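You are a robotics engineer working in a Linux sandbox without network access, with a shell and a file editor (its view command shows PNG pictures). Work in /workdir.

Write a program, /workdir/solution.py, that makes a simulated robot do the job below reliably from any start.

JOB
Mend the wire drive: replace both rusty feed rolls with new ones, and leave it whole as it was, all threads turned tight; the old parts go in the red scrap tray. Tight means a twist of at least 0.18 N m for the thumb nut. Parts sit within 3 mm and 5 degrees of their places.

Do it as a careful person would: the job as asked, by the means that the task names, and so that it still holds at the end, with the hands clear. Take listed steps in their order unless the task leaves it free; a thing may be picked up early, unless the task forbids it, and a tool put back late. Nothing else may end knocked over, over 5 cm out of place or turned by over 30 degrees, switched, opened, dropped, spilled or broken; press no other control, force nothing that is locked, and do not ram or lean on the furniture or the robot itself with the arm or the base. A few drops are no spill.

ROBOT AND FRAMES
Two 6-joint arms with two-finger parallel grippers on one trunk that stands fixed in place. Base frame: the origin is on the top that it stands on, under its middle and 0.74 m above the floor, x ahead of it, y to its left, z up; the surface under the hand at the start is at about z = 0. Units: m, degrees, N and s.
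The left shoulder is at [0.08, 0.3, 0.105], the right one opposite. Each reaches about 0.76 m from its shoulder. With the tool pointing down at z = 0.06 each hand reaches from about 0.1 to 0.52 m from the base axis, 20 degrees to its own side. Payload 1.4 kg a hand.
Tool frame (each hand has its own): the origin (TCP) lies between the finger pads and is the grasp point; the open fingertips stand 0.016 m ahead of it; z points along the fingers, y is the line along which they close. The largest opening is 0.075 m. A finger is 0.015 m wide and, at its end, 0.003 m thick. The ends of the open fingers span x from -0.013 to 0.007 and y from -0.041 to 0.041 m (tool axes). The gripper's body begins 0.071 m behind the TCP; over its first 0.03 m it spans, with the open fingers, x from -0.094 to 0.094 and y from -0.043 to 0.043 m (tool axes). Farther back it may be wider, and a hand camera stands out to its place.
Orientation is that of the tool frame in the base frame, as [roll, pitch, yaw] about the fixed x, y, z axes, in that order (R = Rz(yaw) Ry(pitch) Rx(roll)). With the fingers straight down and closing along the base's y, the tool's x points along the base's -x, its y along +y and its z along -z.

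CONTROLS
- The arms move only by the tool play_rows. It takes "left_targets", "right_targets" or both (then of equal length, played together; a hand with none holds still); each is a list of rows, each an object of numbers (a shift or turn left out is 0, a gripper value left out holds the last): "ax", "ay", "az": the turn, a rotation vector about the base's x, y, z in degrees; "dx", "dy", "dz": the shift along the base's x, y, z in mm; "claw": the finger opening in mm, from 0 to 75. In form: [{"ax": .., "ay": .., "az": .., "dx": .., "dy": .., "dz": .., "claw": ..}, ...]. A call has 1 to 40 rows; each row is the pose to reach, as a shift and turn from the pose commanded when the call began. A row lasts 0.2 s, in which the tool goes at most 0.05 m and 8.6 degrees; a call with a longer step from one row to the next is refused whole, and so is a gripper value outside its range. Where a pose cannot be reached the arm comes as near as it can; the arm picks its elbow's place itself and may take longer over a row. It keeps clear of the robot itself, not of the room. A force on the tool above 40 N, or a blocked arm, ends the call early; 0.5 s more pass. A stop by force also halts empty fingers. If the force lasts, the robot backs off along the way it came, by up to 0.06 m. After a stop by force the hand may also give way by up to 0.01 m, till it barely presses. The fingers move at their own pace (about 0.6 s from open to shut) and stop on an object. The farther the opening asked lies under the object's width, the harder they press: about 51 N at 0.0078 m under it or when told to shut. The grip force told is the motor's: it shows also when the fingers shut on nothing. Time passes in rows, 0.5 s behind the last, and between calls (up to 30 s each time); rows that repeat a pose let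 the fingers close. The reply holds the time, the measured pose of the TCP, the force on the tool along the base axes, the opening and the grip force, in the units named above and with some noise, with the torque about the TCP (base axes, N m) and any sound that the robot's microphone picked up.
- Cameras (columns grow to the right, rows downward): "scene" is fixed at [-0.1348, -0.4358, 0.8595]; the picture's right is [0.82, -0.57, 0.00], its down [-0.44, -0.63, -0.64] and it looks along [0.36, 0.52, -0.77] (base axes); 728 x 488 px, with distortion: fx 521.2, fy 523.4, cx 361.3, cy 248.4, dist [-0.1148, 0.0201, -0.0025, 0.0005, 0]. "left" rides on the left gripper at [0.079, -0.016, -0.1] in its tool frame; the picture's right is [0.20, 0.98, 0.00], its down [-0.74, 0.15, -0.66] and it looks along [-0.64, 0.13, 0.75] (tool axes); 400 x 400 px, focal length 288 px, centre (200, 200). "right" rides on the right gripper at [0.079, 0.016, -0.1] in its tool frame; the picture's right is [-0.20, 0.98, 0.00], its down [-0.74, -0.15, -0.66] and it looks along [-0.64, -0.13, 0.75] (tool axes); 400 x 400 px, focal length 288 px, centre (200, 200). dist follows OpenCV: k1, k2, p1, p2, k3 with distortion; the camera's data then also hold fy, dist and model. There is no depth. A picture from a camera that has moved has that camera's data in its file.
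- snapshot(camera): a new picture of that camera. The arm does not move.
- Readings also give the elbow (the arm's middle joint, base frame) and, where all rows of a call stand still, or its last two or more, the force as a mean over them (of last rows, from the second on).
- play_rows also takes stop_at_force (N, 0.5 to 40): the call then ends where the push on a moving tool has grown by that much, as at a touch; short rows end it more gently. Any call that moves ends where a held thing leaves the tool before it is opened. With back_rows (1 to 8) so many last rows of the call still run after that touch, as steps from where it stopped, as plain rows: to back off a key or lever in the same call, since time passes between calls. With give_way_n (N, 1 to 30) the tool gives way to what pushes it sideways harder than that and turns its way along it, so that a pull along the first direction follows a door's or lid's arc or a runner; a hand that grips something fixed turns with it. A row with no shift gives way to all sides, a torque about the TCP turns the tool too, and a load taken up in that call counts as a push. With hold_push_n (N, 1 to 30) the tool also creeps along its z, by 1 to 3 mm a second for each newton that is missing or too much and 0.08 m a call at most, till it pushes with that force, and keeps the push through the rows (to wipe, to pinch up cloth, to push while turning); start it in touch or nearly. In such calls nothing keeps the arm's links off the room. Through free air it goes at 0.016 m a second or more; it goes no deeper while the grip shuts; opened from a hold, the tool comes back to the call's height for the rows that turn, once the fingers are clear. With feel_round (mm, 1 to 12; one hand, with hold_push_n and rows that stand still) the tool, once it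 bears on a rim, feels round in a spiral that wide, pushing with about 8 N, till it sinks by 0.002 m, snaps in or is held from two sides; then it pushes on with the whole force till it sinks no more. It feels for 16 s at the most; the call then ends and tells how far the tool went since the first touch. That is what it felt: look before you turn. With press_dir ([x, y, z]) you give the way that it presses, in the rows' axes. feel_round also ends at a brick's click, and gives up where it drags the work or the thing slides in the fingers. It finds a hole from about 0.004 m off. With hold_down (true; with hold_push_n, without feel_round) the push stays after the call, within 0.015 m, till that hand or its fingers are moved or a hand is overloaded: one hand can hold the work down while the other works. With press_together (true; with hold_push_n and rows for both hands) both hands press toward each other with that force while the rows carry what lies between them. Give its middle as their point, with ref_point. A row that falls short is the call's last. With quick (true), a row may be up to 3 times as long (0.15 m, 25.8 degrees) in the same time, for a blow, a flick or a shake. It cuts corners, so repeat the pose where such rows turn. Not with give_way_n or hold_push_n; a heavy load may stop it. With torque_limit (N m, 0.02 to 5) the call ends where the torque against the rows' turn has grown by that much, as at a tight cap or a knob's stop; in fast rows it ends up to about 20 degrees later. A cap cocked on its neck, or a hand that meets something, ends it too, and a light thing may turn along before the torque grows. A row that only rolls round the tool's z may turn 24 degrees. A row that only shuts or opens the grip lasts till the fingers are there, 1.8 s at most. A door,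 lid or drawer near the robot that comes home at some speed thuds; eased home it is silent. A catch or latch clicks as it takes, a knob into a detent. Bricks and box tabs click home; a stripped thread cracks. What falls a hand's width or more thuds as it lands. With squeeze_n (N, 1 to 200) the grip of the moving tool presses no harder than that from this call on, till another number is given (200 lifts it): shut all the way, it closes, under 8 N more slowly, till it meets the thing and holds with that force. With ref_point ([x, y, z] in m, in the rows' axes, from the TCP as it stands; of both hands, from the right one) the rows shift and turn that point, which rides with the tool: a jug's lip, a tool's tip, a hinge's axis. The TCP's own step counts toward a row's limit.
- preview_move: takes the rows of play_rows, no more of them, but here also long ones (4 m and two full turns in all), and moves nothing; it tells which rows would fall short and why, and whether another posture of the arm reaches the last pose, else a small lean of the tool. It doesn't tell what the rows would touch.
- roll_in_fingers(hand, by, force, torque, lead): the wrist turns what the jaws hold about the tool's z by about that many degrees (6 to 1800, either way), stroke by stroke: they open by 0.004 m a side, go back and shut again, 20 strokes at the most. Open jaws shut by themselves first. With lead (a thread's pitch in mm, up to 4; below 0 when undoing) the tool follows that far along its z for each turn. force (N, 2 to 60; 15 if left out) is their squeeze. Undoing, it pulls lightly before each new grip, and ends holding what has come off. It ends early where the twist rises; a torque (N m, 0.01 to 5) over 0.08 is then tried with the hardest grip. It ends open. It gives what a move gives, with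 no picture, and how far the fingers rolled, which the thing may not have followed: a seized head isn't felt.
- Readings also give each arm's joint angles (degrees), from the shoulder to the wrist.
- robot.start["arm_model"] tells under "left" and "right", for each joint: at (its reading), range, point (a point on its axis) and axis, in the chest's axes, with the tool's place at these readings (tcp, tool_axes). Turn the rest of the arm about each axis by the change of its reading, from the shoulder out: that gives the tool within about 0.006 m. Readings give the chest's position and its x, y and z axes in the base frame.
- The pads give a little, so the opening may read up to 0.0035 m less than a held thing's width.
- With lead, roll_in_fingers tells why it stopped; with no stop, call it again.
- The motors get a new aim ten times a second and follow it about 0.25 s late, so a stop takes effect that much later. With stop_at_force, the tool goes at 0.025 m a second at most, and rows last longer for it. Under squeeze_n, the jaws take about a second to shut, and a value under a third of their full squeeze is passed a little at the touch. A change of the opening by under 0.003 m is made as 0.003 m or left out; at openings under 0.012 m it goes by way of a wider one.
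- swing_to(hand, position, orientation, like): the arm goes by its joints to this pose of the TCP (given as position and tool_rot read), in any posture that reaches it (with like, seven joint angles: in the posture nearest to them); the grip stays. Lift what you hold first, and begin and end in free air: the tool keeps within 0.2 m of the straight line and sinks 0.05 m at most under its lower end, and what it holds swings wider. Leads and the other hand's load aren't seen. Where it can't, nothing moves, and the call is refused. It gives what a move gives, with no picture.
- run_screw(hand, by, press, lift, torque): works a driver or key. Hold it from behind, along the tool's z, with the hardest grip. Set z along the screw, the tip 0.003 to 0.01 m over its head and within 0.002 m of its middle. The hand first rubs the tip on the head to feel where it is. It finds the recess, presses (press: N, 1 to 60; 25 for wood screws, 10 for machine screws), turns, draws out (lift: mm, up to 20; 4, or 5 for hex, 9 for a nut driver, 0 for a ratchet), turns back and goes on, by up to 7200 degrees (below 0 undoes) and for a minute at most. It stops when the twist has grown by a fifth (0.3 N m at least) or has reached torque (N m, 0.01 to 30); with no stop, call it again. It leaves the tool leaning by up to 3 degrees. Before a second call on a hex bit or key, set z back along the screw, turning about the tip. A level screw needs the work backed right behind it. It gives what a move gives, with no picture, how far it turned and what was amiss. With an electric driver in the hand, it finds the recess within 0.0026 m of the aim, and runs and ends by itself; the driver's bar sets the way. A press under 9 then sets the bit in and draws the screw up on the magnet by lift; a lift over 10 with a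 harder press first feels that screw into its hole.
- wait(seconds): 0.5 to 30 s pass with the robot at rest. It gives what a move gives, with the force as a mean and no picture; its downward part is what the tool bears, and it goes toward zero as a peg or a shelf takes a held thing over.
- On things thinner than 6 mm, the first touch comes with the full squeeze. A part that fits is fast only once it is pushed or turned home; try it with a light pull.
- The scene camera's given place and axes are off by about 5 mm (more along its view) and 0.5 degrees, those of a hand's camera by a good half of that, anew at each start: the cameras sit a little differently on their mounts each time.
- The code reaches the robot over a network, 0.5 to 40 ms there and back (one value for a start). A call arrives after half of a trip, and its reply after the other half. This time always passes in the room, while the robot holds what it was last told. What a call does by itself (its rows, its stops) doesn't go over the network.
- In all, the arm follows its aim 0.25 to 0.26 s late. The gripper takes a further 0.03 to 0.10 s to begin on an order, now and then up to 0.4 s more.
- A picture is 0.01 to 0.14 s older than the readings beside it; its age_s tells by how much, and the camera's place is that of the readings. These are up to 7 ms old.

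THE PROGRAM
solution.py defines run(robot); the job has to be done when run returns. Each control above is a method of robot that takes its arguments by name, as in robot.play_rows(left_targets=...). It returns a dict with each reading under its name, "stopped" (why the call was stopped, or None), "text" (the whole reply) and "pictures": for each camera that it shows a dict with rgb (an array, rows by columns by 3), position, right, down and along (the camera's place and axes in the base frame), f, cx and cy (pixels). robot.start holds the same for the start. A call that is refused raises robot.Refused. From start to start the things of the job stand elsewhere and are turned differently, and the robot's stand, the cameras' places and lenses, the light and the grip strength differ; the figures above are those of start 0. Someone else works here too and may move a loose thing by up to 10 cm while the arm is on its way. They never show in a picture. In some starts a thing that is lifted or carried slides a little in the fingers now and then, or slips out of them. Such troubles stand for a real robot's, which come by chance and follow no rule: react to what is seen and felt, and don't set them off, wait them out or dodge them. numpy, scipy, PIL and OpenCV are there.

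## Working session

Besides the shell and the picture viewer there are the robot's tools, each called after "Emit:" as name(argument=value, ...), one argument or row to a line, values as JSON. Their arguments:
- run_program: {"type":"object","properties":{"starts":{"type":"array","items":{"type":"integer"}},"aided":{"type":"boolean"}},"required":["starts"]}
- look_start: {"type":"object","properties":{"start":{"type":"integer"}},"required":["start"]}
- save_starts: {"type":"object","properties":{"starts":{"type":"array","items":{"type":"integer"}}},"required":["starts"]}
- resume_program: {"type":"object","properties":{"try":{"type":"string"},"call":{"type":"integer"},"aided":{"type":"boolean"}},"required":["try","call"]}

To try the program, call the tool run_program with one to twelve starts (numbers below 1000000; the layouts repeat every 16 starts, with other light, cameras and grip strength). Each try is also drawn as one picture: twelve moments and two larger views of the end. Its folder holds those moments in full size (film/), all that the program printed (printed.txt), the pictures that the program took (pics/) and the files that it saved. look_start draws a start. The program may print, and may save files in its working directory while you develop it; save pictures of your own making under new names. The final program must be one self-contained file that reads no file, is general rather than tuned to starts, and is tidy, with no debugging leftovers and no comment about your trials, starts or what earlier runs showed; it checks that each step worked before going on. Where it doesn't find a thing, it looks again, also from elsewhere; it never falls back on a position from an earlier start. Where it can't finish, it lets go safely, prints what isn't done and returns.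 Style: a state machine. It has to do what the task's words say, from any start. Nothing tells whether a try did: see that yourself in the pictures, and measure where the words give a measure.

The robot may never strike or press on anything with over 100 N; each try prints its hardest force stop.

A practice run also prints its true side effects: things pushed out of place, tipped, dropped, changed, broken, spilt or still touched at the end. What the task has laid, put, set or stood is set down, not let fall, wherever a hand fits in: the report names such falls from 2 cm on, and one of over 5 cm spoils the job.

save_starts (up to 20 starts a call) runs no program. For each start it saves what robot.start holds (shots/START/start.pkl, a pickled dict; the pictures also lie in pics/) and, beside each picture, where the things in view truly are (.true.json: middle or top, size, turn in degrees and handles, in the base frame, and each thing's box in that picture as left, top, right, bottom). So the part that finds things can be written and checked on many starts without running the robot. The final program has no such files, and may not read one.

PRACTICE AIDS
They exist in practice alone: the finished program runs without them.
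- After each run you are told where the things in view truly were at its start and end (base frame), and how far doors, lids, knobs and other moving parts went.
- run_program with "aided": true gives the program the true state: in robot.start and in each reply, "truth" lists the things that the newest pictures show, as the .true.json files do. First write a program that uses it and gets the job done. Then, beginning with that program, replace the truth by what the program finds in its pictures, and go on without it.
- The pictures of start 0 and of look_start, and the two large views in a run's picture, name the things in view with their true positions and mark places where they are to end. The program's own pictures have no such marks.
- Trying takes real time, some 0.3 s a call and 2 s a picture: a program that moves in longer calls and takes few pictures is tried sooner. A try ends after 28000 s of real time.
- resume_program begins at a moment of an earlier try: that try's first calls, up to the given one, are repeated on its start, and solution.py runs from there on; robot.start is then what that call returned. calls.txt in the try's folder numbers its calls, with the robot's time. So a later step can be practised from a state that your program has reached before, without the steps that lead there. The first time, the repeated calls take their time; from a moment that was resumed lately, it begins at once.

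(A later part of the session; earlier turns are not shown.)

```bash
cd /workdir; cat src/00_head.py src/15_parts.py; sed -n 280,324p src/20_vision.py
```

```text
"""Replace the two feed rolls of the wire drive.

The program is a state machine (see Job at the end).  The hand cameras are the
measuring instruments: solid models of the drive and of its parts are fitted to
the edges in their pictures, which gives the true pose of the hand beside the
drive and of whatever the hand is about to take or already holds.
"""
import contextlib
import enum
import itertools
import re

import cv2
import numpy as np
from scipy import ndimage
from scipy.spatial.transform import Rotation

MM = 1e-3
UP = np.array([0.0, 0.0, 1.0])


# ---------------------------------------------------------------------------
# Poses (4 x 4 matrices)
# ---------------------------------------------------------------------------

def pose(position=(0, 0, 0), axes=None):
    T = np.eye(4)
    T[:3, 3] = position
    if axes is not None:
        T[:3, :3] = axes
    return T


def inv(T):
    return pose(-T[:3, :3].T @ T[:3, 3], T[:3, :3].T)


def apply(T, points):
    return np.asarray(points) @ T[:3, :3].T + T[:3, 3]


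def apply_all(poses, points):
    return points @ poses[:, :3, :3].transpose(0, 2, 1) + poses[:, None, :3, 3]


def turn(rotvec):
    return Rotation.from_rotvec(rotvec).as_matrix()


def turn_z(degrees):
    return turn(np.radians(degrees) * UP)


def rotvec(axes):
    return Rotation.from_matrix(axes).as_rotvec()


def small(v):
    """The pose of a shift v[:3] and a turn v[3:]."""
    return pose(v[:3], turn(v[3:]))


def unsmall(T):
    return np.r_[T[:3, 3], rotvec(T[:3, :3])]


def shifted(T, shift):
    return pose(T[:3, 3] + shift, T[:3, :3])


def turned_about(T, point, axes):
    return pose(point + axes @ (T[:3, 3] - point), axes @ T[:3, :3])


def unit(v):
    return v / np.maximum(np.linalg.norm(v, axis=-1, keepdims=True), 1e-12)


def turn_between(a, b):
    """The shortest turn that takes direction a to direction b."""
    axis = np.cross(a, b)
    return turn(unit(axis) * np.arctan2(np.linalg.norm(axis), a @ b))


def angle_between(a, b):
    return np.degrees(np.arctan2(np.linalg.norm(np.cross(a, b)), a @ b))


def tilt_of(T):
    return angle_between(T[:3, 2], UP)


def heading(v):
    return np.degrees(np.arctan2(v[1], v[0]))


def wrap(degrees, period=360.0):
    return (degrees + period / 2) % period - period / 2


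def flat(v):
    return np.array([v[0], v[1], 0.0])


def gap(a, b):
    """The level distance between two points."""
    return float(np.hypot(a[0] - b[0], a[1] - b[1]))


# ---------------------------------------------------------------------------
# The parts (mm).  The drive's frame lies on the bench under the middle of the
# guard, with x toward the motor.  A loose part's frame lies in its underside.
# ---------------------------------------------------------------------------

SHAFT_X, SHAFT_Y = 16.0, 33.0
GUARD_SEAT, ROLL_SEAT, NUT_SEAT = 78.0, 90.0, 102.0
HUB_TOP, STUD_TOP, PIN_TOP, PIN_Y = 100.0, 109.0, 102.0, 78.0
SLEEVE = 15.0
SLACK = 14 * MM


def drive_body():
    solids = [box(37.4, 0, 149.3, 189.7, 68.8, 76.2, STEEL, 0.5),
              box(36.1, 0, 9.3, 7.4, 78, 97, YELLOW),
              disc(-3.2, 0, 16.2, 78, 86.1, BLACK, 0.5),
              box(34.7, 0, 114.6, 149.4, 0, 0.1, GREEN, 0.3),
              box(32, 0, 104.6, 104.6, 0, 68.8, GREEN, 0),
              rod((125, 0, 35), ALONG_X, 28, 110, BLACK, 0)]
    for s in (1, -1):
        x, y = SHAFT_X, s * SHAFT_Y
        solids += [disc(0, s * 78.4, 3.9, 78, 101, STEEL, 0.3),
                   box(36.2, s * 83.2, 17.1, 17.5, 78, 102.4, STEEL, 0.3),
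                   rod((36.2, s * 83.3, 93.6), ALONG_Y, 3.6, 40.6, YELLOW),
                   disc(x, y, 22.9, 78, 89, BLACK, 0.5),
                   disc(x, y, 15, 89, 89.6, STEEL),
                   disc(x, y, 10.8, 89.6, 99.6, STEEL, 0.5),
                   disc(x, y, 3.2, 99.6, 108, STEEL, 0.3),
                   box(84.2, s * 32.9, 62.5, 16, 79.7, 88, BLACK, yaw=s * 60),
                   disc(72.2, s * 12.1, 4.8, 88, 92.7, STEEL),
                   disc(90.2, s * 43.3, 14.9, 88.6, 101.8, STEEL),
                   disc(90.2, s * 43.3, 4.8, 101.8, 102.7, BLACK)]
    return solids


def guard_body():
    solids = [box(0, 0, 72.2, 176.5, 46.2, 46.5, YELLOW), box(0, 0, 14.5, 49, 46.5, 64.7, YELLOW, 0.3)]
    return solids + [disc(0, s * PIN_Y, SLEEVE / 2, 0, 46.2, YELLOW) for s in (1, -1)]


def tray_body():
    walls = [box(s * 53.5, 0, 3, 150, 0, 30, RED) for s in (1, -1)]
    return walls + [box(0, s * 73.5, 110, 3, 0, 30, RED) for s in (1, -1)] + [box(0, 0, 104, 144, 0, 4, RED, 0.01)]


def on_shafts(height):
    return [pose(np.array([SHAFT_X, s * SHAFT_Y, height]) * MM) for s in (1, -1)]


class Kind:
    """A kind of thing: its solids, its seats on the drive, and how it is gripped.

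    top is the height of its coloured face, entry the height over its seat at
    which it meets its pin, tips_at that of the fingertips over its underside.
    patch bounds its area in a picture, in squares of its radius; plain is the
    least share of its edges that a picture must show.
    """

    def __init__(self, name, solids, colour, top, seats=(), entry=0.0, width=0.0, tips_at=0.0,
                 yaws=range(0, 360, 10), leans=(-25, -15, 0, 10, 20, 30, 40), patch=(0.25, 6), plain=0.55):
        self.name, self.solids, self.colour, self.seats = name, solids, colour, seats
        self.top, self.entry, self.width, self.tips_at = top * MM, entry * MM, width * MM, tips_at * MM
        self.yaws, self.leans, self.patch, self.plain = yaws, leans, patch, plain
        self.opening = self.width + SLACK
        self.hull = np.vstack([s.outline(np.zeros(3), 0.012)[0] for s in solids if s.material != BLUE])
        self.height = self.hull[:, 2].max()
        self.middle = self.height / 2 * UP
        self.radius = np.linalg.norm(self.hull[:, :2], axis=1).max()
        top = self.hull[self.hull[:, 2] > self.top - 0.5 * MM]
        self.outline = np.vstack([top[::2] * [1, 1, 0], top[::4] * [0.5, 0.5, 0], np.zeros(3)])


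DRIVE = drive_body()
GUARD = Kind("guard", guard_body(), YELLOW, 46.5, [pose(GUARD_SEAT * MM * UP)], PIN_TOP - GUARD_SEAT,
             width=50, tips_at=50, yaws=(0,), leans=(20, 30), patch=(0.15, 3))
OLD_ROLL = Kind("rusty roll", [disc(0, 0, 20, 0, 12, RUST, bore=11.2)], RUST, 12,
                on_shafts(ROLL_SEAT), HUB_TOP - ROLL_SEAT, width=40, tips_at=2.5, plain=0.43)
NEW_ROLL = Kind("new roll", [disc(0, 0, 20, 0, 12, STEEL, 0.5, bore=11.2), disc(0, 0, 18, -0.05, 12.05, BLUE, bore=13)],
                BLUE, 12, on_shafts(ROLL_SEAT), HUB_TOP - ROLL_SEAT, width=40, tips_at=2.5, patch=(0.05, 6))
NUT = Kind("thumb nut", [disc(0, 0, 14.4, 0, 14.4, BLACK)], BLACK, 14.4,
           on_shafts(NUT_SEAT), STUD_TOP - NUT_SEAT, width=29, tips_at=3.5, patch=(1.5, 9))
TRAY = Kind("scrap tray", tray_body(), RED, 18)
BOARD = Kind("peg board", [box(0, 0, 70, 150, 0, 12, WOOD)] + [disc(0, s * 37, 8, 12, 20, WOOD, 0.01) for s in (1, -1)],
             WOOD, 12)
PARTS = (GUARD, NUT, OLD_ROLL, NEW_ROLL)
MAST = [disc(0, 0, 48, 0, 100, BLACK), box(-90, 0, 200, 60, 0, 600, BLACK)]
# The room round an arm's foot, out of which the robot keeps its hands.
ROUND_FOOT = [disc(0, 0, 62, 0, 350, BLACK), box(0, 0, 96, 216, 0, 48, BLACK)]
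BENCH = box(300, 0, 2000, 2000, -200, 0, GREY)
# The middle of the part of the bench that both hands reach.
AHEAD = np.array([0.2, 0.0, 0.0])


def on_bench(point):
    """Whether a point lies on the part of the bench where the hands can work."""
    return -0.02 < point[0] < 0.58 and abs(point[1]) < 0.65


                break
            fit = settle(picture, edges, fit.T, guess, cov, sigmas)
        fits.append(fit)
        if attempt and max(f.agreement for f in fits) > 0.72:
            break
    return max(fits, key=lambda f: f.agreement * np.sqrt(f.count))


def fit_among(picture, camera, solids, T, cov, others, searches=1):
    """Fits solids that are thought to lie at T in the base frame; the others may hide them."""
    hiding = [s for s in placed(others, inv(camera), 0.0)
              if np.linalg.norm(s.frame[:2, 3]) - s.frame[2, 3] < 1.5 * np.linalg.norm(s.size)]
    FITS[:] = [(solids, inv(camera) @ T, cov, hiding, searches)]  # DBG
    return fit_pose(picture, solids, inv(camera) @ T, cov, hiding, searches)


def patches(picture, camera, kind, height):
    """Patches of the kind's colour and about its size, as poses on a level plane, the largest first.

    Seen at a slant, the guard's patch is stretched by its legs and by any error in the camera's tilt.
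    """
    shown = (picture.share(kind.colour) > 0.5) & picture.free
    labels, count = ndimage.label(ndimage.binary_dilation(shown, iterations=2))
    longest = np.ptp(kind.hull[:, :2], axis=0).max()
    found = []
    for label, window in enumerate(ndimage.find_objects(labels), 1):
        rows, columns = np.nonzero((labels[window] == label) & shown[window])
        if len(rows) < 10:
            continue
        rays = picture.rays(np.c_[columns + window[1].start, rows + window[0].start]) @ camera[:3, :3].T
        if (unit(rays)[:, 2] > -0.15).any():
            continue
        depth = (height - camera[2, 3]) / rays[:, 2]
        points = camera[:3, 3] + rays * depth[:, None]
        area = np.sum((depth / picture.focal[0]) ** 2 / -rays[:, 2])
        middle, sides, angle = cv2.minAreaRect(points[:, :2].astype(np.float32))
        stretch = max(sides) / (1.25 * longest + 0.02)
        if stretch > 1:
            middle = np.median(points[:, :2], axis=0)
        if (max(sides) > 0.45 * longest and stretch < (2 if kind is GUARD else 1) and area > 0.05 * longest ** 2
                and on_bench(middle)):
            found.append((area, pose([*middle, height - kind.top], turn_z(angle + 90 * (sides[0] > sides[1])))))
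    return [T for _, T in sorted(found, key=lambda f: -f[0])]
```

```bash
cd /workdir; cat src/55_hands.py
```

```text
# ---------------------------------------------------------------------------
# Moving about, searching, taking and setting down
# ---------------------------------------------------------------------------

GRID = np.array([(x, y, 0.0) for x in np.arange(0.06, 0.53, 0.04) for y in np.arange(-0.6, 0.61, 0.04)])
AROUND = np.array([(x, y, 0.0) for x in (-1, 1) for y in (-1, 1)])
# Where a point is to show in a hand's picture (right and down, in focal lengths): at best, and if need be.
AIMS = ([(0, -0.3)], [(0, -0.52), (-0.42, -0.35), (0.42, -0.35), (0, 0)])
OPEN = 0.075
SQUEEZE = 50
AWKWARD = 12


class Hands:
    """Works with one arm at a time; the other rests aside."""

    def __init__(self, cell):
        self.cell = cell
        self.working = None

    def rest_pose(self, arm):
        yaw = 45 * np.sign(arm.foot[1])
        return pose(arm.foot + turn_z(yaw) @ [0.28, 0, 0.22], downward(yaw, 20))

    def rest(self):
        if self.working:
            self.travel(self.working, self.rest_pose(self.working))
        self.working = None

    def travel(self, arm, goal, opening=None):
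        if self.working is not arm:
            self.rest()
        self.working = arm
        arm.forget_aim()
        hull = hand_hull(arm.mount, max(arm.width, opening or 0))
        if arm.held:
            hull = np.vstack([hull, apply(inv(arm.grip), arm.held.kind.hull)])
        end, aside = arm.solve([goal, self.rest_pose(arm)], arm.chain.home)[0]
        for give, stops in itertools.product((0.0, 3 * MM), ([arm.posture, end], [arm.posture, aside, end])):
            legs = [find_way(arm, a, b, hull, self.cell.obstacles(), give) for a, b in zip(stops, stops[1:])]
            if all(leg is not None for leg in legs):
                return arm.go(np.vstack([arm.posture, *legs]), opening)
        raise Trouble("there is no free way for the %s hand" % arm.side)

    # Searching

    def viewpoints(self, arm, point, aims, but, side):
        """Tool poses that have the point at one of the aims in the picture, and the cost of each."""
        goals, costs = [], []
        for yaw, lean, distance, aim in itertools.product(range(0, 360, 20), (-15, 0, 15, 30), (0.2, 0.25, 0.32), aims):
            axes = downward(yaw, lean)
            ray = axes @ arm.mount[:3, :3] @ unit(np.array([*aim, 1]))
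            goals.append(pose(point - distance * ray - axes @ arm.mount[:3, 3], axes))
            costs.append(8 * distance + lean / 40 + (0 if side is None else abs(wrap(yaw - side)) / 20))
        goals, costs = np.array(goals), np.array(costs) + 0.5 * (arm is not self.working)
        for near in point + 0.01 * (UP + AROUND):
            costs += 2.5 * (cast(self.cell.solids(but), near, (goals @ arm.mount)[:, :3, 3] - near)[0] < 1)
        return goals, costs + self.cell.rate(arm, goals, OPEN, margin=0.02) + np.where(goals[:, 2, 3] < 0.075, np.inf, 0)

    def view(self, point, arms=None, but=(), side=None):
        """Looks at a point, toward the heading side if one is given.  Gives the arm and its picture."""
        best = (np.inf, None, None)
        for aims in AIMS:
            for arm in arms or self.cell.arms:
                goals, costs = self.viewpoints(arm, point, aims, but, side)
                if costs.min() < best[0]:
                    best = (costs.min(), arm, goals[costs.argmin()])
            if best[0] < AWKWARD:
                break
        if best[1] is None:
            return None, None
        self.travel(best[1], best[2], None if best[1].held else OPEN)
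        return best[1], self.cell.look(best[1])

    def sweep(self, kind, height, near, first=()):
        """Looks wherever the kind's colour has shown, then all over the bench from the point near outward.

        Yields the arm and its picture at each stop.
        """
        cell = self.cell
        self.rest()
        hints, tried = [*first, *cell.overview(kind, height)], []
        unseen = np.array(sorted(GRID + height * UP, key=lambda point: gap(point, near)))
        unseen = unseen[np.all([s.distance(unseen) > 0 for s in cell.solids() + cell.furniture], axis=0)]
        cell.glimpses = []
        while len(unseen):
            hints = [point for seen, point in cell.glimpses if seen is kind] + hints
            hints = [p for p in hints if cell.is_new(kind, p) and all(gap(p, q) > 0.02 for q in tried)]
            cell.glimpses = []
            point, unseen = (hints[0], unseen) if hints else (unseen[0], unseen[1:])
            tried.append(point)
            note("search", kind.name, point / MM, len(hints), len(unseen))  # DBG
            arm, picture = self.view(point)
            if arm:
                if len(unseen):
                    unseen = unseen[~np.all([cell.visible(arm, picture, unseen + 0.02 * d) for d in AROUND], axis=0)]
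                yield arm, picture

    def examine(self, thing, point):
        """Looks at a patch from three sides.  If it is the missing thing, that is found."""
        cell, kind = self.cell, thing.kind
        arms, side, sights = None, None, []
        for off in (70, -70, 0):
            arm, picture = self.view(point, arms, side=side)
            if arm is None or thing.T is not None:
                return
            sights.append(cell.sight(arm, picture, kind))
            if arms is None:
                arms, front = [arm], heading(arm.pose[:3, 1]) - 90
                nearby = [blob for blob in sights[0].blobs() if gap(blob, point) < 0.02 + kind.radius]
                point = min(nearby, key=lambda blob: gap(blob, point), default=point)
            side = front + off
        T = recognise(sights, kind, point, [(cell.drive @ seat)[:3, 3] for seat in NUT.seats])
        if T is not None and cell.is_new(kind, apply(T, kind.middle)):
            cell.found(thing, T)

    def find(self, thing):
        """Searches for a missing thing, first under the place where it was last seen.  True if it is found."""
        cell, kind = self.cell, thing.kind
        count, examined = len(cell.missing(kind)), []
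        lost = thing.last_seen is not None and kind in PARTS
        near = flat((cell.drive if thing.last_seen is None else thing.last_seen)[:3, 3])
        under = near + (0.3 - cast(cell.solids() + [BENCH], near + 0.3 * UP, -UP[None])[0][0] + kind.top / 2) * UP
        for arm, picture in self.sweep(kind, kind.top, near, [under] if lost else []):
            for point in sorted(cell.sight(arm, picture, kind).blobs() if lost else [], key=lambda p: gap(p, near)):
                if (len(cell.missing(kind)) == count and on_bench(point) and cell.is_new(kind, point)
                        and all(gap(point, other) > 0.02 for other in examined)):
                    examined.append(point)
                    self.examine(thing, point)
            if len(cell.missing(kind)) < count:
                return True
        return False

    # Taking

    def vain(self, thing, arm, goals):
        """The cost of tool poses for being near those that have been tried on a thing in vain."""
        return sum(4 * np.exp(-np.linalg.norm((goals - goal) * [1.5, 1.5, 1.5, 30], axis=(1, 2)) ** 2)
                   for hand, goal in thing.tried if hand is arm)

    def choose_grip(self, thing, options):
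        """The best arm and grip for a thing, from options (arm, cost, grips).

        Grips that roll the hand, those from which the camera can't see the thing, and those tried in vain, are shunned.
        For a loose thing, none is better than a very awkward one.
        """
        cell, kind, T = self.cell, thing.kind, self.cell.resting(thing)
        top = flat(apply(T, kind.middle)) + (apply(T, kind.hull)[:, 2].max() + 1 * MM) * UP
        best = (np.inf, None, None)
        for arm, cost, grips in options:
            grips = np.array([grip for grip in grips if (T @ grip)[2, 2] < -0.64 and abs((T @ grip)[2, 1]) < 0.6])
            if cost < best[0] and len(grips):
                goals = T @ grips
                costs = cost + (goals[:, 2, 1] / 0.25) ** 2 + cell.rate(arm, goals, span(kind, grips[0]) + SLACK, [thing])
                costs += 3 * (cast(cell.solids([thing]), top, (goals @ arm.mount)[:, :3, 3] + 0.03 * UP - top)[0] < 1)
                costs += self.vain(thing, arm, goals)
                costs[(costs > cost + AWKWARD) & (thing.seat is None)] = np.inf
                if costs.min() < best[0]:
                    best = (costs.min(), arm, grips[costs.argmin()])
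        note("grip for", kind.name, best[0], best[1] and (best[1].side, "rel lean %.0f" % angle_between(best[2][:3, 2], -UP), "world lean %.0f" % angle_between((T @ best[2])[:3, 2], -UP), "heading %.0f" % (heading((T @ best[2])[:3, 1]) - 90), span(kind, best[2])))  # DBG
        return best[1:]

    def hover(self, arm, where, offset, tolerance):
        """Brings the tool to that offset from where(), looking and correcting till it is there."""
        for _ in range(5):
            arm.line(shifted(where(), offset))
            if arm.lag[2] > 0.012:
                raise Trouble("something is in the way of the %s hand" % arm.side)
            arm.steady(tolerance / 2)
            self.cell.look(arm)
            error = where()[:3, 3] + offset - arm.pose[:3, 3]
            note("hover error", error / MM, angle_between(where()[:3, 2], arm.pose[:3, 2]))  # DBG
            miss = max(np.linalg.norm(error[:2]) / tolerance, abs(error[2]) / (3 * MM))
            if miss < 1:
                return
        if miss > 2:
            raise Trouble("the %s hand does not get to its place" % arm.side)

    def reach_for(self, thing, arm, grip):
        """Brings the open fingers round a thing, from above and square to the line along which they close.

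        The hand follows the thing's tilt as that is measured anew, as far as there is room.
        """
        cell, kind = self.cell, thing.kind
        first = cell.pose_of(thing)
        goal, arm.span = first @ grip, span(kind, grip)
        thing.tried.append((arm, goal))

        def where():
            T = cell.pose_of(thing)
            if T is None or gap(T[:3, 3], first[:3, 3]) > 0.015:
                raise Trouble("the %s is not where it was" % kind.name)
            if kind is not GUARD:
                T = pose(T[:3, 3], turn_between(first[:3, 2], T[:3, 2]) @ first[:3, :3])
            ways = np.array([T @ grip, shifted(goal, apply(T, kind.middle) - apply(first, kind.middle))])
            resting = pose((cell.resting(thing) - T)[:3, 3]) @ ways[:1 if kind is GUARD else 2]
            fits = clearance(resting, hand_hull(arm.mount, arm.span + SLACK), cell.obstacles([thing]))[0] > -3 * MM
            if not fits.any():
                raise Trouble("there is less room round the %s than it seemed" % kind.name)
            return ways[fits.argmax()]

        away = unit(UP - goal[2, 1] * goal[:3, 1])
        clear = apply(first, kind.hull)[:, 2].max() - apply(goal, TIP_CORNERS)[:, 2].min() + 6 * MM
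        stops = np.array([shifted(goal, clear * away + more * UP) for more in np.arange(0.025, 0.15, 0.01)])
        room = clearance(stops, hand_hull(arm.mount, OPEN), cell.obstacles([thing]))[0]
        self.travel(arm, stops[np.minimum(room, 6 * MM).argmax()], OPEN)
        cell.look(arm)
        if thing.T is not None and not thing.in_view or thing.seat is not None and not arm.sees_drive:
            raise Trouble("the %s can't be made out" % kind.name)
        arm.stay(claw=arm.span + SLACK)
        self.hover(arm, where, clear * away, 1.5 * MM)
        arm.line(where(), 0.008)
        note("down lag", arm.lag / MM)  # DBG
        arm.steady(1 * MM, 1 * MM, 3)
        note("down lag then", arm.lag / MM)  # DBG
        if arm.lag[2] > 4 * MM:
            raise Trouble("the fingers do not get down beside the %s" % kind.name)

    def close_on(self, arm, thing):
        arm.stay(claw=0, squeeze_n=SQUEEZE)
        arm.stay(2)
        if not arm.grips:
            note("width", arm.width)  # DBG
            raise Trouble("the fingers did not get the %s" % thing.kind.name)

    def comes_off(self, arm):
        """Pulls lightly on the gripped part.  If it stays, the pull is taken off again."""
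        level = arm.pose[2, 3]
        arm.shift(9 * MM * UP)
        note("pull from z %.1f" % (level / MM), "rose %.1f" % ((arm.pose[2, 3] - level) / MM), "lag", arm.lag / MM, arm.width)  # DBG
        if arm.pose[2, 3] - level > 2.5 * MM:
            return True
        arm.shift(-9 * MM * UP)
        return False

    def lift(self, arm, thing, height, grip):
        """Lifts the gripped thing straight up.  A round thing's frame is turned to face the hand."""
        yaw = min(thing.kind.yaws, key=lambda yaw: abs(wrap(heading(grip[:3, 1]) - 90 - yaw)))
        arm.held, arm.grip = thing, pose(axes=turn_z(-yaw)) @ grip
        thing.seat, thing.T, thing.rise, thing.tried = None, None, 0.0, []
        thing.fast = thing.in_the_way = thing.slipped = False
        if arm.rise(height, 4 * MM) < height - 0.012:
            raise Trouble("the %s can't be lifted clear" % thing.kind.name)
        note("lifted lag", arm.lag / MM, arm.width)  # DBG
        self.cell.look(arm)

    def pick_up(self, thing, arm, grip):
        """Grips and lifts a thing.  A loose one that is not as it seemed will be looked at anew."""
        try:
            self.reach_for(thing, arm, grip)
            self.close_on(arm, thing)
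        except Trouble:
            if thing.T is not None:
                thing.lose(thing.T)
            raise
        height = thing.kind.entry + 0.025 if thing.seat is not None or thing.in_the_way else 0.03
        self.lift(arm, thing, height, inv(self.cell.pose_of(thing)) @ arm.pose)

    def useful_grip(self, thing, use):
        """The best arm and grip for a thing, where use(arm, lean) is the cost of putting it to its use."""
        kind = thing.kind
        return self.choose_grip(thing, [
            (arm, use(arm, lean) + abs(lean - 10) / 50, [grasp(kind, yaw, lean) for yaw in kind.yaws])
            for arm, lean in itertools.product(self.cell.arms, kind.leans)])

    def makeshift_grip(self, thing):
        return self.choose_grip(thing, [(arm, max(lean - 30, 0) / 10 + lean / 50, grips)
                                        for lean, grips in makeshift_grips(thing.kind) for arm in self.cell.arms])

    def take(self, thing, use):
        """Takes a thing with a grip that suits its use.  If need be, it is first laid where and how one can."""
        kind = thing.kind
        for _ in range(5):
            arm, grip = self.useful_grip(thing, use)
            if arm:
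                self.pick_up(thing, arm, grip)
                return arm
            self.move(thing, use)
            if self.cell.missing(kind) and not self.find(self.cell.missing(kind)[0]) or self.cell.pose_of(thing) is None:
                break
        raise Trouble("the %s can't be taken as it is needed" % kind.name)

    def move(self, thing, use=None):
        """Lays a thing on a free spot, as upright as can be.

        If it is hemmed in, a neighbour is moved instead; failing that, it is dragged into the open.
        """
        cell = self.cell
        middle = apply(cell.pose_of(thing), thing.kind.middle)
        apart = {other: min(s.distance(middle) for s in placed(other.kind.solids, other.T))
                 for other in cell.all(*PARTS) if other is not thing and other.T is not None}
        for mover in [thing] + sorted((other for other in apart if apart[other] < 0.07), key=apart.get):
            arm, grip = self.makeshift_grip(mover)
            if arm:
                self.pick_up(mover, arm, grip)
                return self.park(arm, use if mover is thing else None)
        self.drag(thing)

    def choose_drag(self, thing):
        """The best arm to drag a thing, the pose of its shut fingers on the thing, and the way to go."""
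        cell = self.cell
        points, solids = apply(cell.resting(thing), thing.kind.hull), cell.solids([thing]) + cell.furniture
        level = points[:, 2].max()
        upper = points[points[:, 2] > level - 0.01]
        middle, best = upper.mean(0), (np.inf, None, None, None)

        def room(places):
            return np.min([s.distance(places, under=False).min(-1) for s in solids], axis=0)

        for out, share, arm in itertools.product(range(0, 360, 20), (0.2, 0.55), cell.arms):
            way = turn_z(out) @ [0.06, 0, 0]
            if thing.seat is None and room(points + way / 3) > min(room(points), 0.0) and on_bench(middle + 1.5 * way):
                spot = flat(middle + share * (upper[(upper @ way).argmax()] - middle)) + level * UP
                goals = np.array([touch(spot, turn(np.radians(slant) * unit(np.cross(UP, way))) @ downward(yaw))
                                  for slant in (0, 15, 25, 35, 45) for yaw in range(0, 360, 20)])
                spare = room(apply_all(goals, hand_hull(arm.mount, 0.0)))
                costs = cell.rate(arm, pose(way) @ goals, 0.0, [thing]) + self.vain(thing, arm, goals)
                costs += 3 * share + 4 * np.exp(-spare / 0.008) + 4 * np.exp(-room(points + way) / 0.03)
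                costs[(spare < 5 * MM) | (arm.solve(goals, arm.chain.home)[1] > 0.3 * MM)] = np.inf
                if costs.min() < best[0]:
                    best = (costs.min(), arm, goals[costs.argmin()], way)
        note("drag", thing.kind.name, best[0], best[1] and (best[1].side, best[2][:3, 3] / MM, best[2][:3, 2] * 100, heading(-best[2][:3, 0]), best[3] / MM))  # DBG
        if best[1] is None:
            thing.tried = []
            raise Trouble("no hand can get at the %s" % thing.kind.name)
        return best[1:]

    def drag(self, thing):
        """Reaches in over a loose thing, presses lightly on it with the shut fingertips, and draws it out."""
        cell, T = self.cell, thing.T
        arm, goal, way = self.choose_drag(thing)
        thing.tried.append((arm, goal))
        self.travel(arm, shifted(goal, way + 0.035 * UP), OPEN)
        cell.look(arm)
        if thing.T is None or gap(thing.T[:3, 3], T[:3, 3]) > 0.015:
            raise Trouble("the %s is not where it was" % thing.kind.name)
        over = shifted(goal, (thing.T - T)[:3, 3] + 7 * MM * UP)
        arm.stay(claw=0, squeeze_n=SQUEEZE)
        arm.line(shifted(over, way))
        arm.steady(2 * MM)
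        try:
            arm.line(over, 0.01)
            arm.steady(1 * MM, tries=2)
            self.lower(arm, 0.018, 6 * MM)
        finally:
            thing.lose(shifted(T, way))
            arm.shift(way, 0.006)
        arm.relax()
        arm.rise(0.04)

    def back_off(self, arm):
        """Draws the hand up out of trouble, with its part if it still has that and the part comes free."""
        cell, thing = self.cell, arm.held
        T, arm.held = thing and cell.pose_of(thing), None
        arm.relax()
        if thing:
            arm.stay(3, claw=0)
            seats = [k for k, seat in enumerate(thing.kind.seats)
                     if np.linalg.norm((cell.drive @ seat - T)[:3, 3] * [1, 1, 0.4]) < 6 * MM]
            if arm.width < 5 * MM:
                thing.lose(T)
                thing.slipped = True
            elif seats and not self.comes_off(arm):
                thing.seat, thing.rise = seats[0], T[2, 3] - (cell.drive @ thing.kind.seats[seats[0]])[2, 3]
            else:
                arm.held, arm.span = thing, arm.width + 1 * MM
        if not arm.held:
            arm.stay(claw=min(arm.width + SLACK, OPEN))
        arm.rise(np.clip(0.2 - arm.pose[2, 3], 0.0, 0.04))
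        cell.look(arm)

    # Setting down

    def placing(self, arm, kind, grip, T, but=(), yaws=None):
        """The cost of the best turn in which a thing can be brought to T, and that turn."""
        turns = [pose(axes=turn_z(yaw)) for yaw in yaws or kind.yaws]
        costs = self.cell.rate(arm, [T @ Z @ grip for Z in turns], kind.opening, but)
        return costs.min(), turns[costs.argmin()]

    def lower(self, arm, depth, press=3 * MM, step=3 * MM):
        """Goes down till the tool trails its aim by press more than in free air.  False if it met nothing."""
        floor, free = arm.pose[2, 3] - depth, np.inf
        while arm.pose[2, 3] > floor:
            arm.shift(-step * UP)
            note("lower z %.1f" % (arm.pose[2, 3] / MM), "lag", arm.lag / MM, "F", arm.reply[arm.side + "_contact_force"])  # DBG
            free = min(free, arm.lag[2])
            if arm.lag[2] - free > press:
                return True
            if arm.lag[2] - free < 1 * MM:
                arm.correct(0.5 * MM, np.inf)
        return False

    def open_up(self, arm, kind):
        arm.stay(claw=arm.span + SLACK)
        arm.rise(kind.height - kind.tips_at + 0.015)

    def let_go(self, arm, seat=None):
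        """Takes the pressure off, opens the fingers and draws them up.  A thing set down askew will topple."""
        thing, T = arm.held, self.cell.pose_of(arm.held)
        arm.relax()
        thing.seat, thing.T = seat, T if seat is None else None
        if seat is None and tilt_of(T) > 20:
            thing.lose(T)
        arm.held = None
        self.open_up(arm, thing.kind)

    def set_down(self, arm, where):
        """Sets the held thing down at the pose where()."""
        self.travel(arm, shifted(where() @ arm.grip, 0.04 * UP))
        self.cell.look(arm)
        arm.line(shifted(where() @ arm.grip, 0.01 * UP))
        arm.steady(2 * MM)
        if not self.lower(arm, 0.025):
            raise Trouble("there is nothing to set the %s on" % arm.held.kind.name)
        note("set down at", self.cell.pose_of(arm.held)[:3, 3] / MM)  # DBG
        self.let_go(arm)
        self.cell.look(arm)

    def free_places(self, arm, kind):
        """Poses on the bench where a thing would lie free, x about away from the arm, and the cost of each."""
        cell = self.cell
        spots = np.vstack([GRID, GRID + [0.02, 0.02, 0]])
        places = np.array([pose(spot, turn_z(heading(spot - arm.foot) + off))
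                           for spot in spots if gap(spot, arm.foot) < 0.55 for off in (-95, -70, -35, 0, 35, 70, 95)])
        points = apply_all(places, kind.outline)
        room = np.min([s.distance(points).min(1) for s in cell.obstacles()[:-1]], axis=0)
        inside = np.minimum(0.6 - np.abs(points[..., 1]), np.minimum(points[..., 0] - 0.1, 0.5 - points[..., 0])).min(1)
        free = (room > 0.012) & (inside > 0) & (cell.behind(points) == 0)
        taken_here = np.linalg.norm((places[free, :3, 3] - arm.pose[:3, 3])[:, :2], axis=1) < kind.radius
        return places[free], 4 * np.exp(-room[free] / 0.035) + np.exp(-inside[free] / 0.04) + 4 * taken_here

    def stances(self, arm):
        """The ways in which the held thing could stand on a place, the hand facing along x; the most upright first."""
        kind = arm.held.kind
        yield pose(axes=turn_z(min((0, 180), key=lambda yaw: abs(wrap(heading(arm.grip[:3, 1]) - 90 - yaw)))))
        leaning = [pose(axes=downward(0, lean) @ arm.grip[:3, :3].T) for lean in (-40, -33, -25, -10, 10, 25, 35, 43)]
        for T in sorted(leaning, key=tilt_of):
            yield shifted(T, -flat(apply(T, kind.middle)) - apply(T, kind.hull)[:, 2].min() * UP)

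    def fetching(self, arm, places, fetchers):
        """The cost of taking the held thing up again from each place."""
        kind, costs = arm.held.kind, np.full(len(places), np.inf)
        for hand, lean, later in fetchers:
            turns = [0 if hand is arm or kind is GUARD else heading(T[:3, 3] - hand.foot) - heading(T[:3, 0])
                     for T in places]
            goals = [T @ grasp(kind, yaw, lean) for T, yaw in zip(places, turns)]
            costs = np.minimum(costs, later + self.cell.rate(hand, goals, kind.opening))
        return costs

    def choose_place(self, arm, use):
        """Where and how to lay the held thing so that it can be taken again for its use."""
        cell, kind = self.cell, arm.held.kind
        places, costs = self.free_places(arm, kind)
        fetchers = [(hand, lean, use(hand, lean)) for hand, lean in itertools.product(cell.arms, kind.leans)] if use else []
        fetchers = [fetcher for fetcher in fetchers if fetcher[2] < np.inf]
        reach = [np.linalg.norm(places[:, :3, 3] - hand.foot, axis=1) for hand, _, _ in fetchers or [(arm, 0, 0)]]
        for stance in self.stances(arm):
            if (stance @ arm.grip)[2, 2] < -0.6:
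                laying = costs + cell.rate(arm, places @ stance @ arm.grip, arm.span + SLACK, margin=-3 * MM)
                order = [k for k in np.argsort(laying + (np.min(reach, axis=0) / 0.4) ** 6) if laying[k] < np.inf]
                for some in np.array_split(order, len(order) // 200 + 1) if order else ():
                    later = self.fetching(arm, places[some] @ stance, fetchers) if fetchers and not tilt_of(stance) else 0
                    if (laying[some] + later).min() < np.inf:
                        return places[some[(laying[some] + later).argmin()]], stance
                if order:
                    return places[order[0]], stance
        raise Trouble("there is no free spot for the %s" % kind.name)

    def park(self, arm, use=None):
        """Sets the held thing down on a free spot."""
        cell, kind = self.cell, arm.held.kind
        place, stance = self.choose_place(arm, use)
        note("park", kind.name, place[:3, 3] / MM, heading(place[:3, 0]), "tilt %.0f" % tilt_of(stance))  # DBG

        def where():
            if min(s.distance(apply(place, kind.outline)).min() for s in cell.obstacles()[:-1]) < 4 * MM:
                raise Trouble("the spot for the %s is not free" % kind.name)
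            return place @ stance

        self.set_down(arm, where)
```

```bash
cd /workdir; cat src/58_fit.py src/60_job.py
```

```text
# ---------------------------------------------------------------------------
# Work on the drive
# ---------------------------------------------------------------------------

PITCH = 1.25 * MM
THREAD = 6 * MM
# The hardest push on the guard (N), and how far beyond it the soft arm may be sent for that.
HARDEST, FARTHEST = 34.0, 0.1
CLICKS = {"snap", "click"}
# The twist of a nut (N m, beyond the wrist's friction): the one aimed at, and the least that will do.
FIRM, TIGHT = 0.36, 0.27


class Fitter(Hands):
    """Puts parts on their seats and turns the nuts."""

    def seating(self, kind, seat):
        """The cost of each way to grip a part that is to go on that seat."""
        T = self.cell.drive @ kind.seats[seat]
        but = [thing for thing in self.cell.all(kind) if thing.seat == seat]
        if kind is NUT:
            turner = self.stroke(seat)[0]
            return lambda arm, lean: 0.0 if arm is turner and not lean else np.inf
        return lambda arm, lean: self.placing(arm, kind, grasp(kind, 0, lean), T, but)[0]

    def line_up(self, arm, seat, yaws=None):
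        """Brings the held part just over its pin.  Gives where(), the tool's pose with the part seated."""
        cell, kind = self.cell, arm.held.kind
        Z = self.placing(arm, kind, arm.grip, cell.drive @ kind.seats[seat], yaws=yaws)[1]

        def where():
            return cell.drive @ kind.seats[seat] @ Z @ arm.grip

        self.travel(arm, shifted(where(), (kind.entry + 0.025) * UP))
        cell.look(arm)
        if not (arm.sees_drive and arm.held.in_view):
            raise Trouble("the %s can't be made out beside its seat" % kind.name)
        self.hover(arm, where, (kind.entry + 4 * MM) * UP, 0.8 * MM)
        return where

    def rub(self, arm, radius, spin):
        """Moves the tool round a small level circle, and turns it to and fro by spin."""
        start = arm.goal
        axis = apply(start, PINCH)
        arm.follow([shifted(turned_about(start, axis, turn_z(spin * np.sin(np.radians(a)))), turn_z(1.25 * a) @ [radius, 0, 0])
                    for a in range(30, 361, 30)] + [start])

    def slide_on(self, arm, where):
        """Lowers the held part down its pin, rubbing it round where it catches.  True if it gets to its seat."""
        kind = arm.held.kind
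        near = 4 * MM if kind is GUARD else 1.2 * MM
        self.lower(arm, 0.04, 5 * MM, 2 * MM)
        for radius in np.array([2, 3, 3, 4, 5]) * MM:
            note("left", (arm.pose[:3, 3] - where()[:3, 3]) / MM)  # DBG
            off = arm.pose[:3, 3] - where()[:3, 3]
            if off[2] < near:
                break
            begun = off[2] < kind.entry - 4 * MM
            arm.shift((arm.lag[2] - (11 if begun else 6) * MM) * UP - (0 if begun else 0.6) * flat(off))
            self.rub(arm, radius, 1.5 if kind is GUARD else 8)
            if arm.lag[2] < (9 if begun else 4.5) * MM:
                arm.relax()
                self.lower(arm, 0.04, 5 * MM, 2 * MM)
            self.cell.look(arm)
        return arm.pose[2, 3] - where()[2, 3] < near

    def put_on(self, arm, seat):
        """Puts the held roll or guard on its seat."""
        thing = arm.held
        for _ in range(3):
            where = self.line_up(arm, seat)
            arm.heard.clear()
            if self.slide_on(arm, where):
                self.let_go(arm, seat)
                thing.fast = thing.kind is not GUARD or bool(arm.heard & CLICKS)
                self.cell.look(arm)
                return
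            arm.relax()
            arm.rise(where()[2, 3] + thing.kind.entry + 0.012 - arm.pose[2, 3])
        raise Trouble("the %s does not go down on its seat" % thing.kind.name)

    def press_home(self, guard, off_centre):
        """Presses on the guard's handle with the shut fingertips, ever harder.  True once the latch is heard."""
        cell = self.cell
        spot = np.array([0, off_centre, GUARD.height])
        options = [(arm, touch(spot, downward(yaw, lean)))
                   for arm in cell.arms for yaw in range(-60, 61, 20) for lean in (0, 10, 20, 30)]
        costs = [cell.rate(arm, [cell.pose_of(guard) @ T], 0.0, [guard])[0] + angle_between(T[:3, 2], -UP) / 30
                 + 0.5 * (arm is not self.working) for arm, T in options]
        arm, T = options[int(np.argmin(costs))]
        note("press with", arm.side, min(costs), angle_between(T[:3, 2], -UP), heading(-T[:3, 0]))  # DBG

        def where():
            return cell.pose_of(guard) @ T

        self.travel(arm, shifted(where(), 0.025 * UP), OPEN)
        cell.look(arm)
        arm.stay(claw=0, squeeze_n=SQUEEZE)
        self.hover(arm, where, 8 * MM * UP, 1.5 * MM)
        arm.heard.clear()
        while (not arm.heard & CLICKS and arm.force[2] < HARDEST and arm.lag[2] < FARTHEST
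               and arm.pose[2, 3] > where()[2, 3] - 0.012):
            arm.shift(-3.5 * MM * UP)
            note("press", (arm.pose[:3, 3] - where()[:3, 3]) / MM, "lag", arm.lag / MM, arm.reply[arm.side + "_contact_force"], arm.torque)  # DBG
        note("snapped", arm.heard, arm.lag / MM)  # DBG
        arm.relax()
        arm.rise(0.025)
        return bool(arm.heard & CLICKS)

    # Nuts

    def stroke(self, seat):
        """The arm that turns the nut on that seat, and its yaws at the clockwise and the other end."""
        point = apply(self.cell.drive @ NUT.seats[seat] @ grasp(NUT, 0, 0), PINCH) + THREAD * UP
        yaws, options = np.arange(-100, 101, 5), []
        for arm in self.cell.arms:
            miss = arm.solve([arm.upright(point, yaw) for yaw in yaws], arm.chain.home)[1]
            for first, last in itertools.combinations(range(len(yaws)), 2):
                cost = miss[first:last + 1].max() / 0.003 + 100 / (yaws[last] - yaws[first]) + gap(arm.foot, point)
                options.append((cost, arm, yaws[first], yaws[last]))
        return min(options, key=lambda option: option[0])[1:]

    def on_seat(self, arm, seat, yaw):
        """An arm's yaw at a nut's seat, as a turn in the frame of that seat."""
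        T = self.cell.drive @ NUT.seats[seat]
        return heading(T[:3, 3] - arm.foot) + yaw - heading(T[:3, 0])

    def turn_back(self, arm, yaw):
        """Opens the fingers and turns the wrist back, centring it on the stud as the last stroke felt it."""
        arm.shift(0.4 * flat(arm.lag), claw=NUT.opening)
        arm.twist(yaw)
        arm.steady(1 * MM, 1 * MM, 3)

    def unscrew(self, nut):
        """Undoes the nut stroke by stroke, till it follows a light pull.  It ends in the hand."""
        arm, low, high = self.stroke(nut.seat)
        note("stroke", arm.side, low, high)  # DBG
        self.reach_for(nut, arm, grasp(NUT, self.on_seat(arm, nut.seat, low), 0))
        nut.fast = False
        for _ in range(8 * 360 // (high - low)):
            self.close_on(arm, nut)
            arm.twist(high, PITCH)
            nut.rise = min(THREAD, nut.rise + PITCH * (high - low) / 360)
            if self.comes_off(arm):
                self.lift(arm, nut, 0.02, grasp(NUT, 0, 0))
                return arm
            self.turn_back(arm, low)
        raise Trouble("a thumb nut does not come off")

    def screw_on(self, arm, seat):
        """Starts the held nut on its thread; a light pull tells whether it has caught."""
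        nut = arm.held
        _, low, high = self.stroke(seat)
        for _ in range(3):
            self.line_up(arm, seat, [self.on_seat(arm, seat, high)])
            self.lower(arm, 0.012, 4 * MM, 2 * MM)
            arm.twist(low, PITCH, torque_limit=0.25)
            arm.relax()
            if not self.comes_off(arm):
                self.let_go(arm, seat)
                nut.rise = THREAD - PITCH * (high - low) / 360
                return
            arm.shift(0.015 * UP)
        raise Trouble("a thumb nut does not catch its thread")

    def twist_on(self, arm, low, friction):
        """Turns the gripped nut on in small steps.  Gives the greatest twist felt at two steps running."""
        twists, borne = [0.0], 0.0
        nut_truth(arm)  # DBG
        while len(twists) < 24 and borne < FIRM and arm.yaw_of(arm.goal) > low + 3:
            arm.twist(arm.yaw_of(arm.goal) - 3, PITCH, 3)
            twists.append(arm.torque[2] - friction)
            borne = max(borne, min(twists[-2:]))
        note("twists", (np.array(twists) * 100).astype(int), "friction %.2f" % friction)  # DBG
        nut_truth(arm)  # DBG
        return borne

    def tighten(self, nut):
        """Runs the nut down stroke by stroke, and turns it on till the wrist feels a firm twist."""
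        arm, low, high = self.stroke(nut.seat)
        self.reach_for(nut, arm, grasp(NUT, self.on_seat(arm, nut.seat, high), 0))
        arm.twist(high - 6, step=3)
        frictions = [arm.torque[2]]
        for _ in range(9 * 360 // (high - low)):
            self.close_on(arm, nut)
            first = arm.yaw_of(arm.pose)
            arm.twist(low, PITCH * (nut.rise > 0), torque_limit=0.25)
            nut.rise -= PITCH * (first - arm.yaw_of(arm.pose)) / 360
            note("down stroke rise %.1f" % (nut.rise / MM), "lag", arm.lag / MM, arm.torque, arm.width)  # DBG
            if not arm.reply["stopped"]:
                frictions.append(arm.torque[2])
            elif self.twist_on(arm, low, np.median(frictions)) > TIGHT:
                arm.relax()
                self.open_up(arm, NUT)
                if nut.rise > THREAD / 2:
                    self.unscrew(nut)
                    raise Trouble("a thumb nut jammed on its thread")
                nut.rise, nut.fast = 0.0, True
                return
            self.turn_back(arm, high)
        raise Trouble("a thumb nut does not come tight")


# ---------------------------------------------------------------------------
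# The job
# ---------------------------------------------------------------------------

class State(enum.Enum):
    PREPARE = enum.auto()
    FIND_DRIVE = enum.auto()
    FIND_PARTS = enum.auto()
    CLEAR_DRIVE = enum.auto()
    GUARD_OFF = enum.auto()
    NUT_OFF = enum.auto()
    SCRAP_ROLL = enum.auto()
    ROLL_ON = enum.auto()
    NUT_ON = enum.auto()
    TIGHTEN = enum.auto()
    GUARD_ON = enum.auto()
    PRESS_GUARD = enum.auto()
    INSPECT = enum.auto()
    RECOVER = enum.auto()
    PUT_ASIDE = enum.auto()
    GIVE_UP = enum.auto()
    REPORT = enum.auto()
    DONE = enum.auto()


class Job:
    """The state machine.  Each state is the method of its name, and gives the next state."""

    TRIES = 12
    SEARCHES = 3

    def __init__(self, robot):
        self.robot = robot
        self.cell = Cell(robot)
        self.hands = Fitter(self.cell)
        self.guard, self.tray = self.cell.all(GUARD, TRAY)
        self.troubles = dict.fromkeys(State, 0)
        self.vain_searches = 0
        self.state = State.PREPARE

    def run(self):
        while self.state is not State.DONE:
            checkpoint(self)  # DBG
            try:
                self.state = getattr(self, self.state.name.lower())()
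            except (Trouble, self.robot.Refused) as trouble:
                print("%s: %s" % (self.state.name, trouble))
                note("TROUBLE", self.state.name, trouble)  # DBG
                self.troubles[self.state] += 1
                self.state = State.RECOVER if self.troubles[self.state] < self.TRIES else State.GIVE_UP

    def seated(self, kind):
        return {thing.seat: thing for thing in self.cell.all(kind) if thing.seat is not None}

    def loose(self, kind):
        return [thing for thing in self.cell.all(kind) if thing.seat is None]

    def slack(self, kind):
        return [thing for thing in self.seated(kind).values() if not thing.fast]

    def is_scrapped(self, roll):
        """Whether a roll lies in the tray, or lay there when it was last made out."""
        T = roll.last_seen if roll in self.cell.missing(OLD_ROLL) and not roll.fallen else roll.T
        if T is None or self.tray.T is None:
            return False
        return (np.abs(apply(inv(self.tray.T) @ T, OLD_ROLL.middle)) < [0.053, 0.073, 0.031]).all()

    def to_scrap(self):
        """A roll that has only slipped into the tray is still to be laid there."""
        return [roll for roll in self.cell.all(OLD_ROLL) if not self.is_scrapped(roll) or roll.slipped and roll.T is not None]

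    def wanted(self):
        """The things to be searched for, the largest first."""
        missing = [thing for thing in self.cell.missing(TRAY, *PARTS)
                   if thing.kind is not OLD_ROLL or not self.is_scrapped(thing)]
        return sorted(missing, key=lambda thing: -thing.kind.radius)

    def in_the_way(self):
        return [thing for thing in self.cell.all(GUARD, NUT, NEW_ROLL) if thing.in_the_way]

    def next_step(self):
        cell = self.cell
        if cell.drive is None:
            return State.FIND_DRIVE
        if self.wanted():
            return State.FIND_PARTS
        if any(arm.held for arm in cell.arms):
            return State.PUT_ASIDE
        if self.in_the_way():
            return State.CLEAR_DRIVE
        if self.seated(OLD_ROLL) and self.seated(GUARD):
            return State.GUARD_OFF
        if set(self.seated(NUT)) & set(self.seated(OLD_ROLL)):
            return State.NUT_OFF
        if self.to_scrap():
            return State.SCRAP_ROLL
        if self.loose(NEW_ROLL) or self.slack(NEW_ROLL):
            return State.ROLL_ON
        if self.slack(NUT):
            return State.TIGHTEN
        if self.loose(NUT):
            return State.NUT_ON
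        if self.loose(GUARD):
            return State.GUARD_ON
        return State.INSPECT if self.guard.fast else State.PRESS_GUARD

    def prepare(self):
        for arm in self.cell.arms:
            mount, agreement = measure_mount(Picture(self.robot.start["pictures"][arm.side]), arm.side, arm.width)
            if agreement > 0.5:
                arm.mount = mount
        return State.FIND_DRIVE

    def find_drive(self):
        cell, hands = self.cell, self.hands
        for arm in cell.arms:
            hands.travel(arm, hands.rest_pose(arm))
        if not any(cell.drive is not None for _ in hands.sweep(GUARD, GUARD_SEAT * MM + GUARD.top, AHEAD)):
            return self.searched_in_vain("wire drive")
        for arm in sorted(cell.arms, key=lambda arm: arm is not hands.working):
            middle = apply(cell.drive, [0.02, 0, 0.1])
            for off in (0, 50, -50):
                hands.view(middle, [arm], [self.guard], heading(middle - arm.foot) + off)
        return self.next_step()

    def find_parts(self):
        """If a thing is nowhere to be seen, the guard may cover it.  A lost rusty roll does not hold up the rest."""
        cell, thing = self.cell, self.wanted()[0]
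        if self.hands.find(thing):
            return self.next_step()
        thing.fallen = False
        if thing.kind is OLD_ROLL and self.vain_searches:
            cell.things.remove(thing)
            return self.next_step()
        if self.guard.T is not None and not self.vain_searches and not any(arm.held for arm in cell.arms):
            self.hands.move(self.guard, self.hands.seating(GUARD, 0))
        return self.searched_in_vain(thing.kind.name)

    def searched_in_vain(self, name):
        print("the %s is nowhere to be seen" % name)
        self.vain_searches += 1
        return self.next_step() if self.vain_searches < self.SEARCHES else State.GIVE_UP

    def clear_drive(self):
        thing = self.in_the_way()[0]
        self.hands.move(thing, self.hands.seating(GUARD, 0) if thing is self.guard else None)
        return self.next_step()

    def guard_off(self):
        use = self.hands.seating(GUARD, 0)
        self.hands.park(self.hands.take(self.guard, use), use)
        return self.next_step()

    def nut_off(self):
        seat = min(set(self.seated(NUT)) & set(self.seated(OLD_ROLL)))
        arm = self.hands.unscrew(self.seated(NUT)[seat])
        self.hands.park(arm, self.hands.seating(NUT, seat))
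        return self.next_step()

    def scrap_roll(self):
        cell, hands, tray = self.cell, self.hands, self.tray
        roll = min(self.to_scrap(), key=lambda roll: roll.seat is not None)
        if self.is_scrapped(roll) and (len(roll.tried) > 1 or not hands.makeshift_grip(roll)[0]):
            print("a rusty roll that slipped into the tray is left as it lies")
            roll.slipped = False
            return self.next_step()
        others = [(other.last_seen if other.T is None else other.T)[:3, 3]
                  for other in cell.all(OLD_ROLL) if self.is_scrapped(other) and other is not roll]
        spot = max((pose([0, y, 0.004]) for y in (-0.03, 0.03)),
                   key=lambda T: sum(gap((tray.T @ T)[:3, 3], other) for other in others))
        place = cell.resting(tray) @ spot

        def use(arm, lean):
            return hands.placing(arm, OLD_ROLL, grasp(OLD_ROLL, 0, lean), place)[0]

        if all(use(arm, lean) == np.inf for arm in cell.arms for lean in OLD_ROLL.leans):
            lying = [thing for thing in cell.all(GUARD, NUT, NEW_ROLL) if thing.T is not None]
            hands.move(min(lying, key=lambda thing: gap(thing.T[:3, 3], place[:3, 3]) - thing.kind.radius))
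            raise Trouble("the way to the scrap tray had to be cleared")
        arm = hands.take(roll, use)
        Z = hands.placing(arm, OLD_ROLL, arm.grip, place)[1]

        def where():
            if tray.T is None or gap((tray.T @ spot)[:3, 3], place[:3, 3]) > 0.02:
                raise Trouble("the scrap tray is not where it was")
            return tray.T @ spot @ Z

        hands.set_down(arm, where)
        return self.next_step()

    def roll_on(self):
        hands = self.hands
        roll = (self.slack(NEW_ROLL) + self.loose(NEW_ROLL))[0]
        free = {0, 1} - set(self.seated(NEW_ROLL))
        seat = roll.seat if roll.seat is not None else min(free)
        hands.put_on(hands.take(roll, hands.seating(NEW_ROLL, seat)), seat)
        return self.next_step()

    def nut_on(self):
        hands = self.hands
        seat = min({0, 1} - set(self.seated(NUT)))
        foot = hands.stroke(seat)[0].foot
        nut = min(self.loose(NUT), key=lambda nut: gap(nut.T[:3, 3], foot))
        hands.screw_on(hands.take(nut, hands.seating(NUT, seat)), seat)
        return self.next_step()

    def tighten(self):
        self.hands.tighten(self.slack(NUT)[0])
        return self.next_step()

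    def guard_on(self):
        self.hands.put_on(self.hands.take(self.guard, self.hands.seating(GUARD, 0)), 0)
        return self.next_step()

    def press_guard(self):
        self.guard.fast = any(self.hands.press_home(self.guard, off) for off in (0.0, 0.016, -0.016))
        if not self.guard.fast:
            self.guard_on()
            raise Trouble("the guard did not click home and was put on anew")
        return self.next_step()

    def inspect(self):
        cell, hands = self.cell, self.hands
        hands.view(self.tray.T[:3, 3], but=[self.tray] + cell.all(OLD_ROLL))
        for roll in cell.missing(OLD_ROLL):
            roll.fallen = True
            hands.find(roll)
        if self.next_step() is not State.INSPECT:
            raise Trouble("the scrap is not as it was left")
        hands.rest()
        return State.REPORT

    def recover(self):
        if self.hands.working:
            self.hands.back_off(self.hands.working)
        return self.next_step()

    def put_aside(self):
        for arm in self.cell.arms:
            if arm.held:
                self.hands.park(arm)
        return self.next_step()

    def give_up(self):
        for step in (self.recover, self.put_aside, self.hands.rest):
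            try:
                step()
            except (Trouble, self.robot.Refused) as trouble:
                print("GIVE_UP: %s" % trouble)
        return State.REPORT

    def report(self):
        counts = {"rusty rolls in the tray": (sum(self.is_scrapped(roll) for roll in self.cell.all(OLD_ROLL)), 2),
                  "new rolls on their shafts": (sum(roll.fast for roll in self.cell.all(NEW_ROLL)), 2),
                  "thumb nuts tight": (sum(nut.fast for nut in self.cell.all(NUT)), 2),
                  "guard clicked home": (self.guard.fast, 1)}
        for name, (done, due) in counts.items():
            print("%s: %s, %d of %d" % ("done" if done == due else "NOT DONE", name, done, due))
        return State.DONE


def run(robot):
    Job(robot).run()
```

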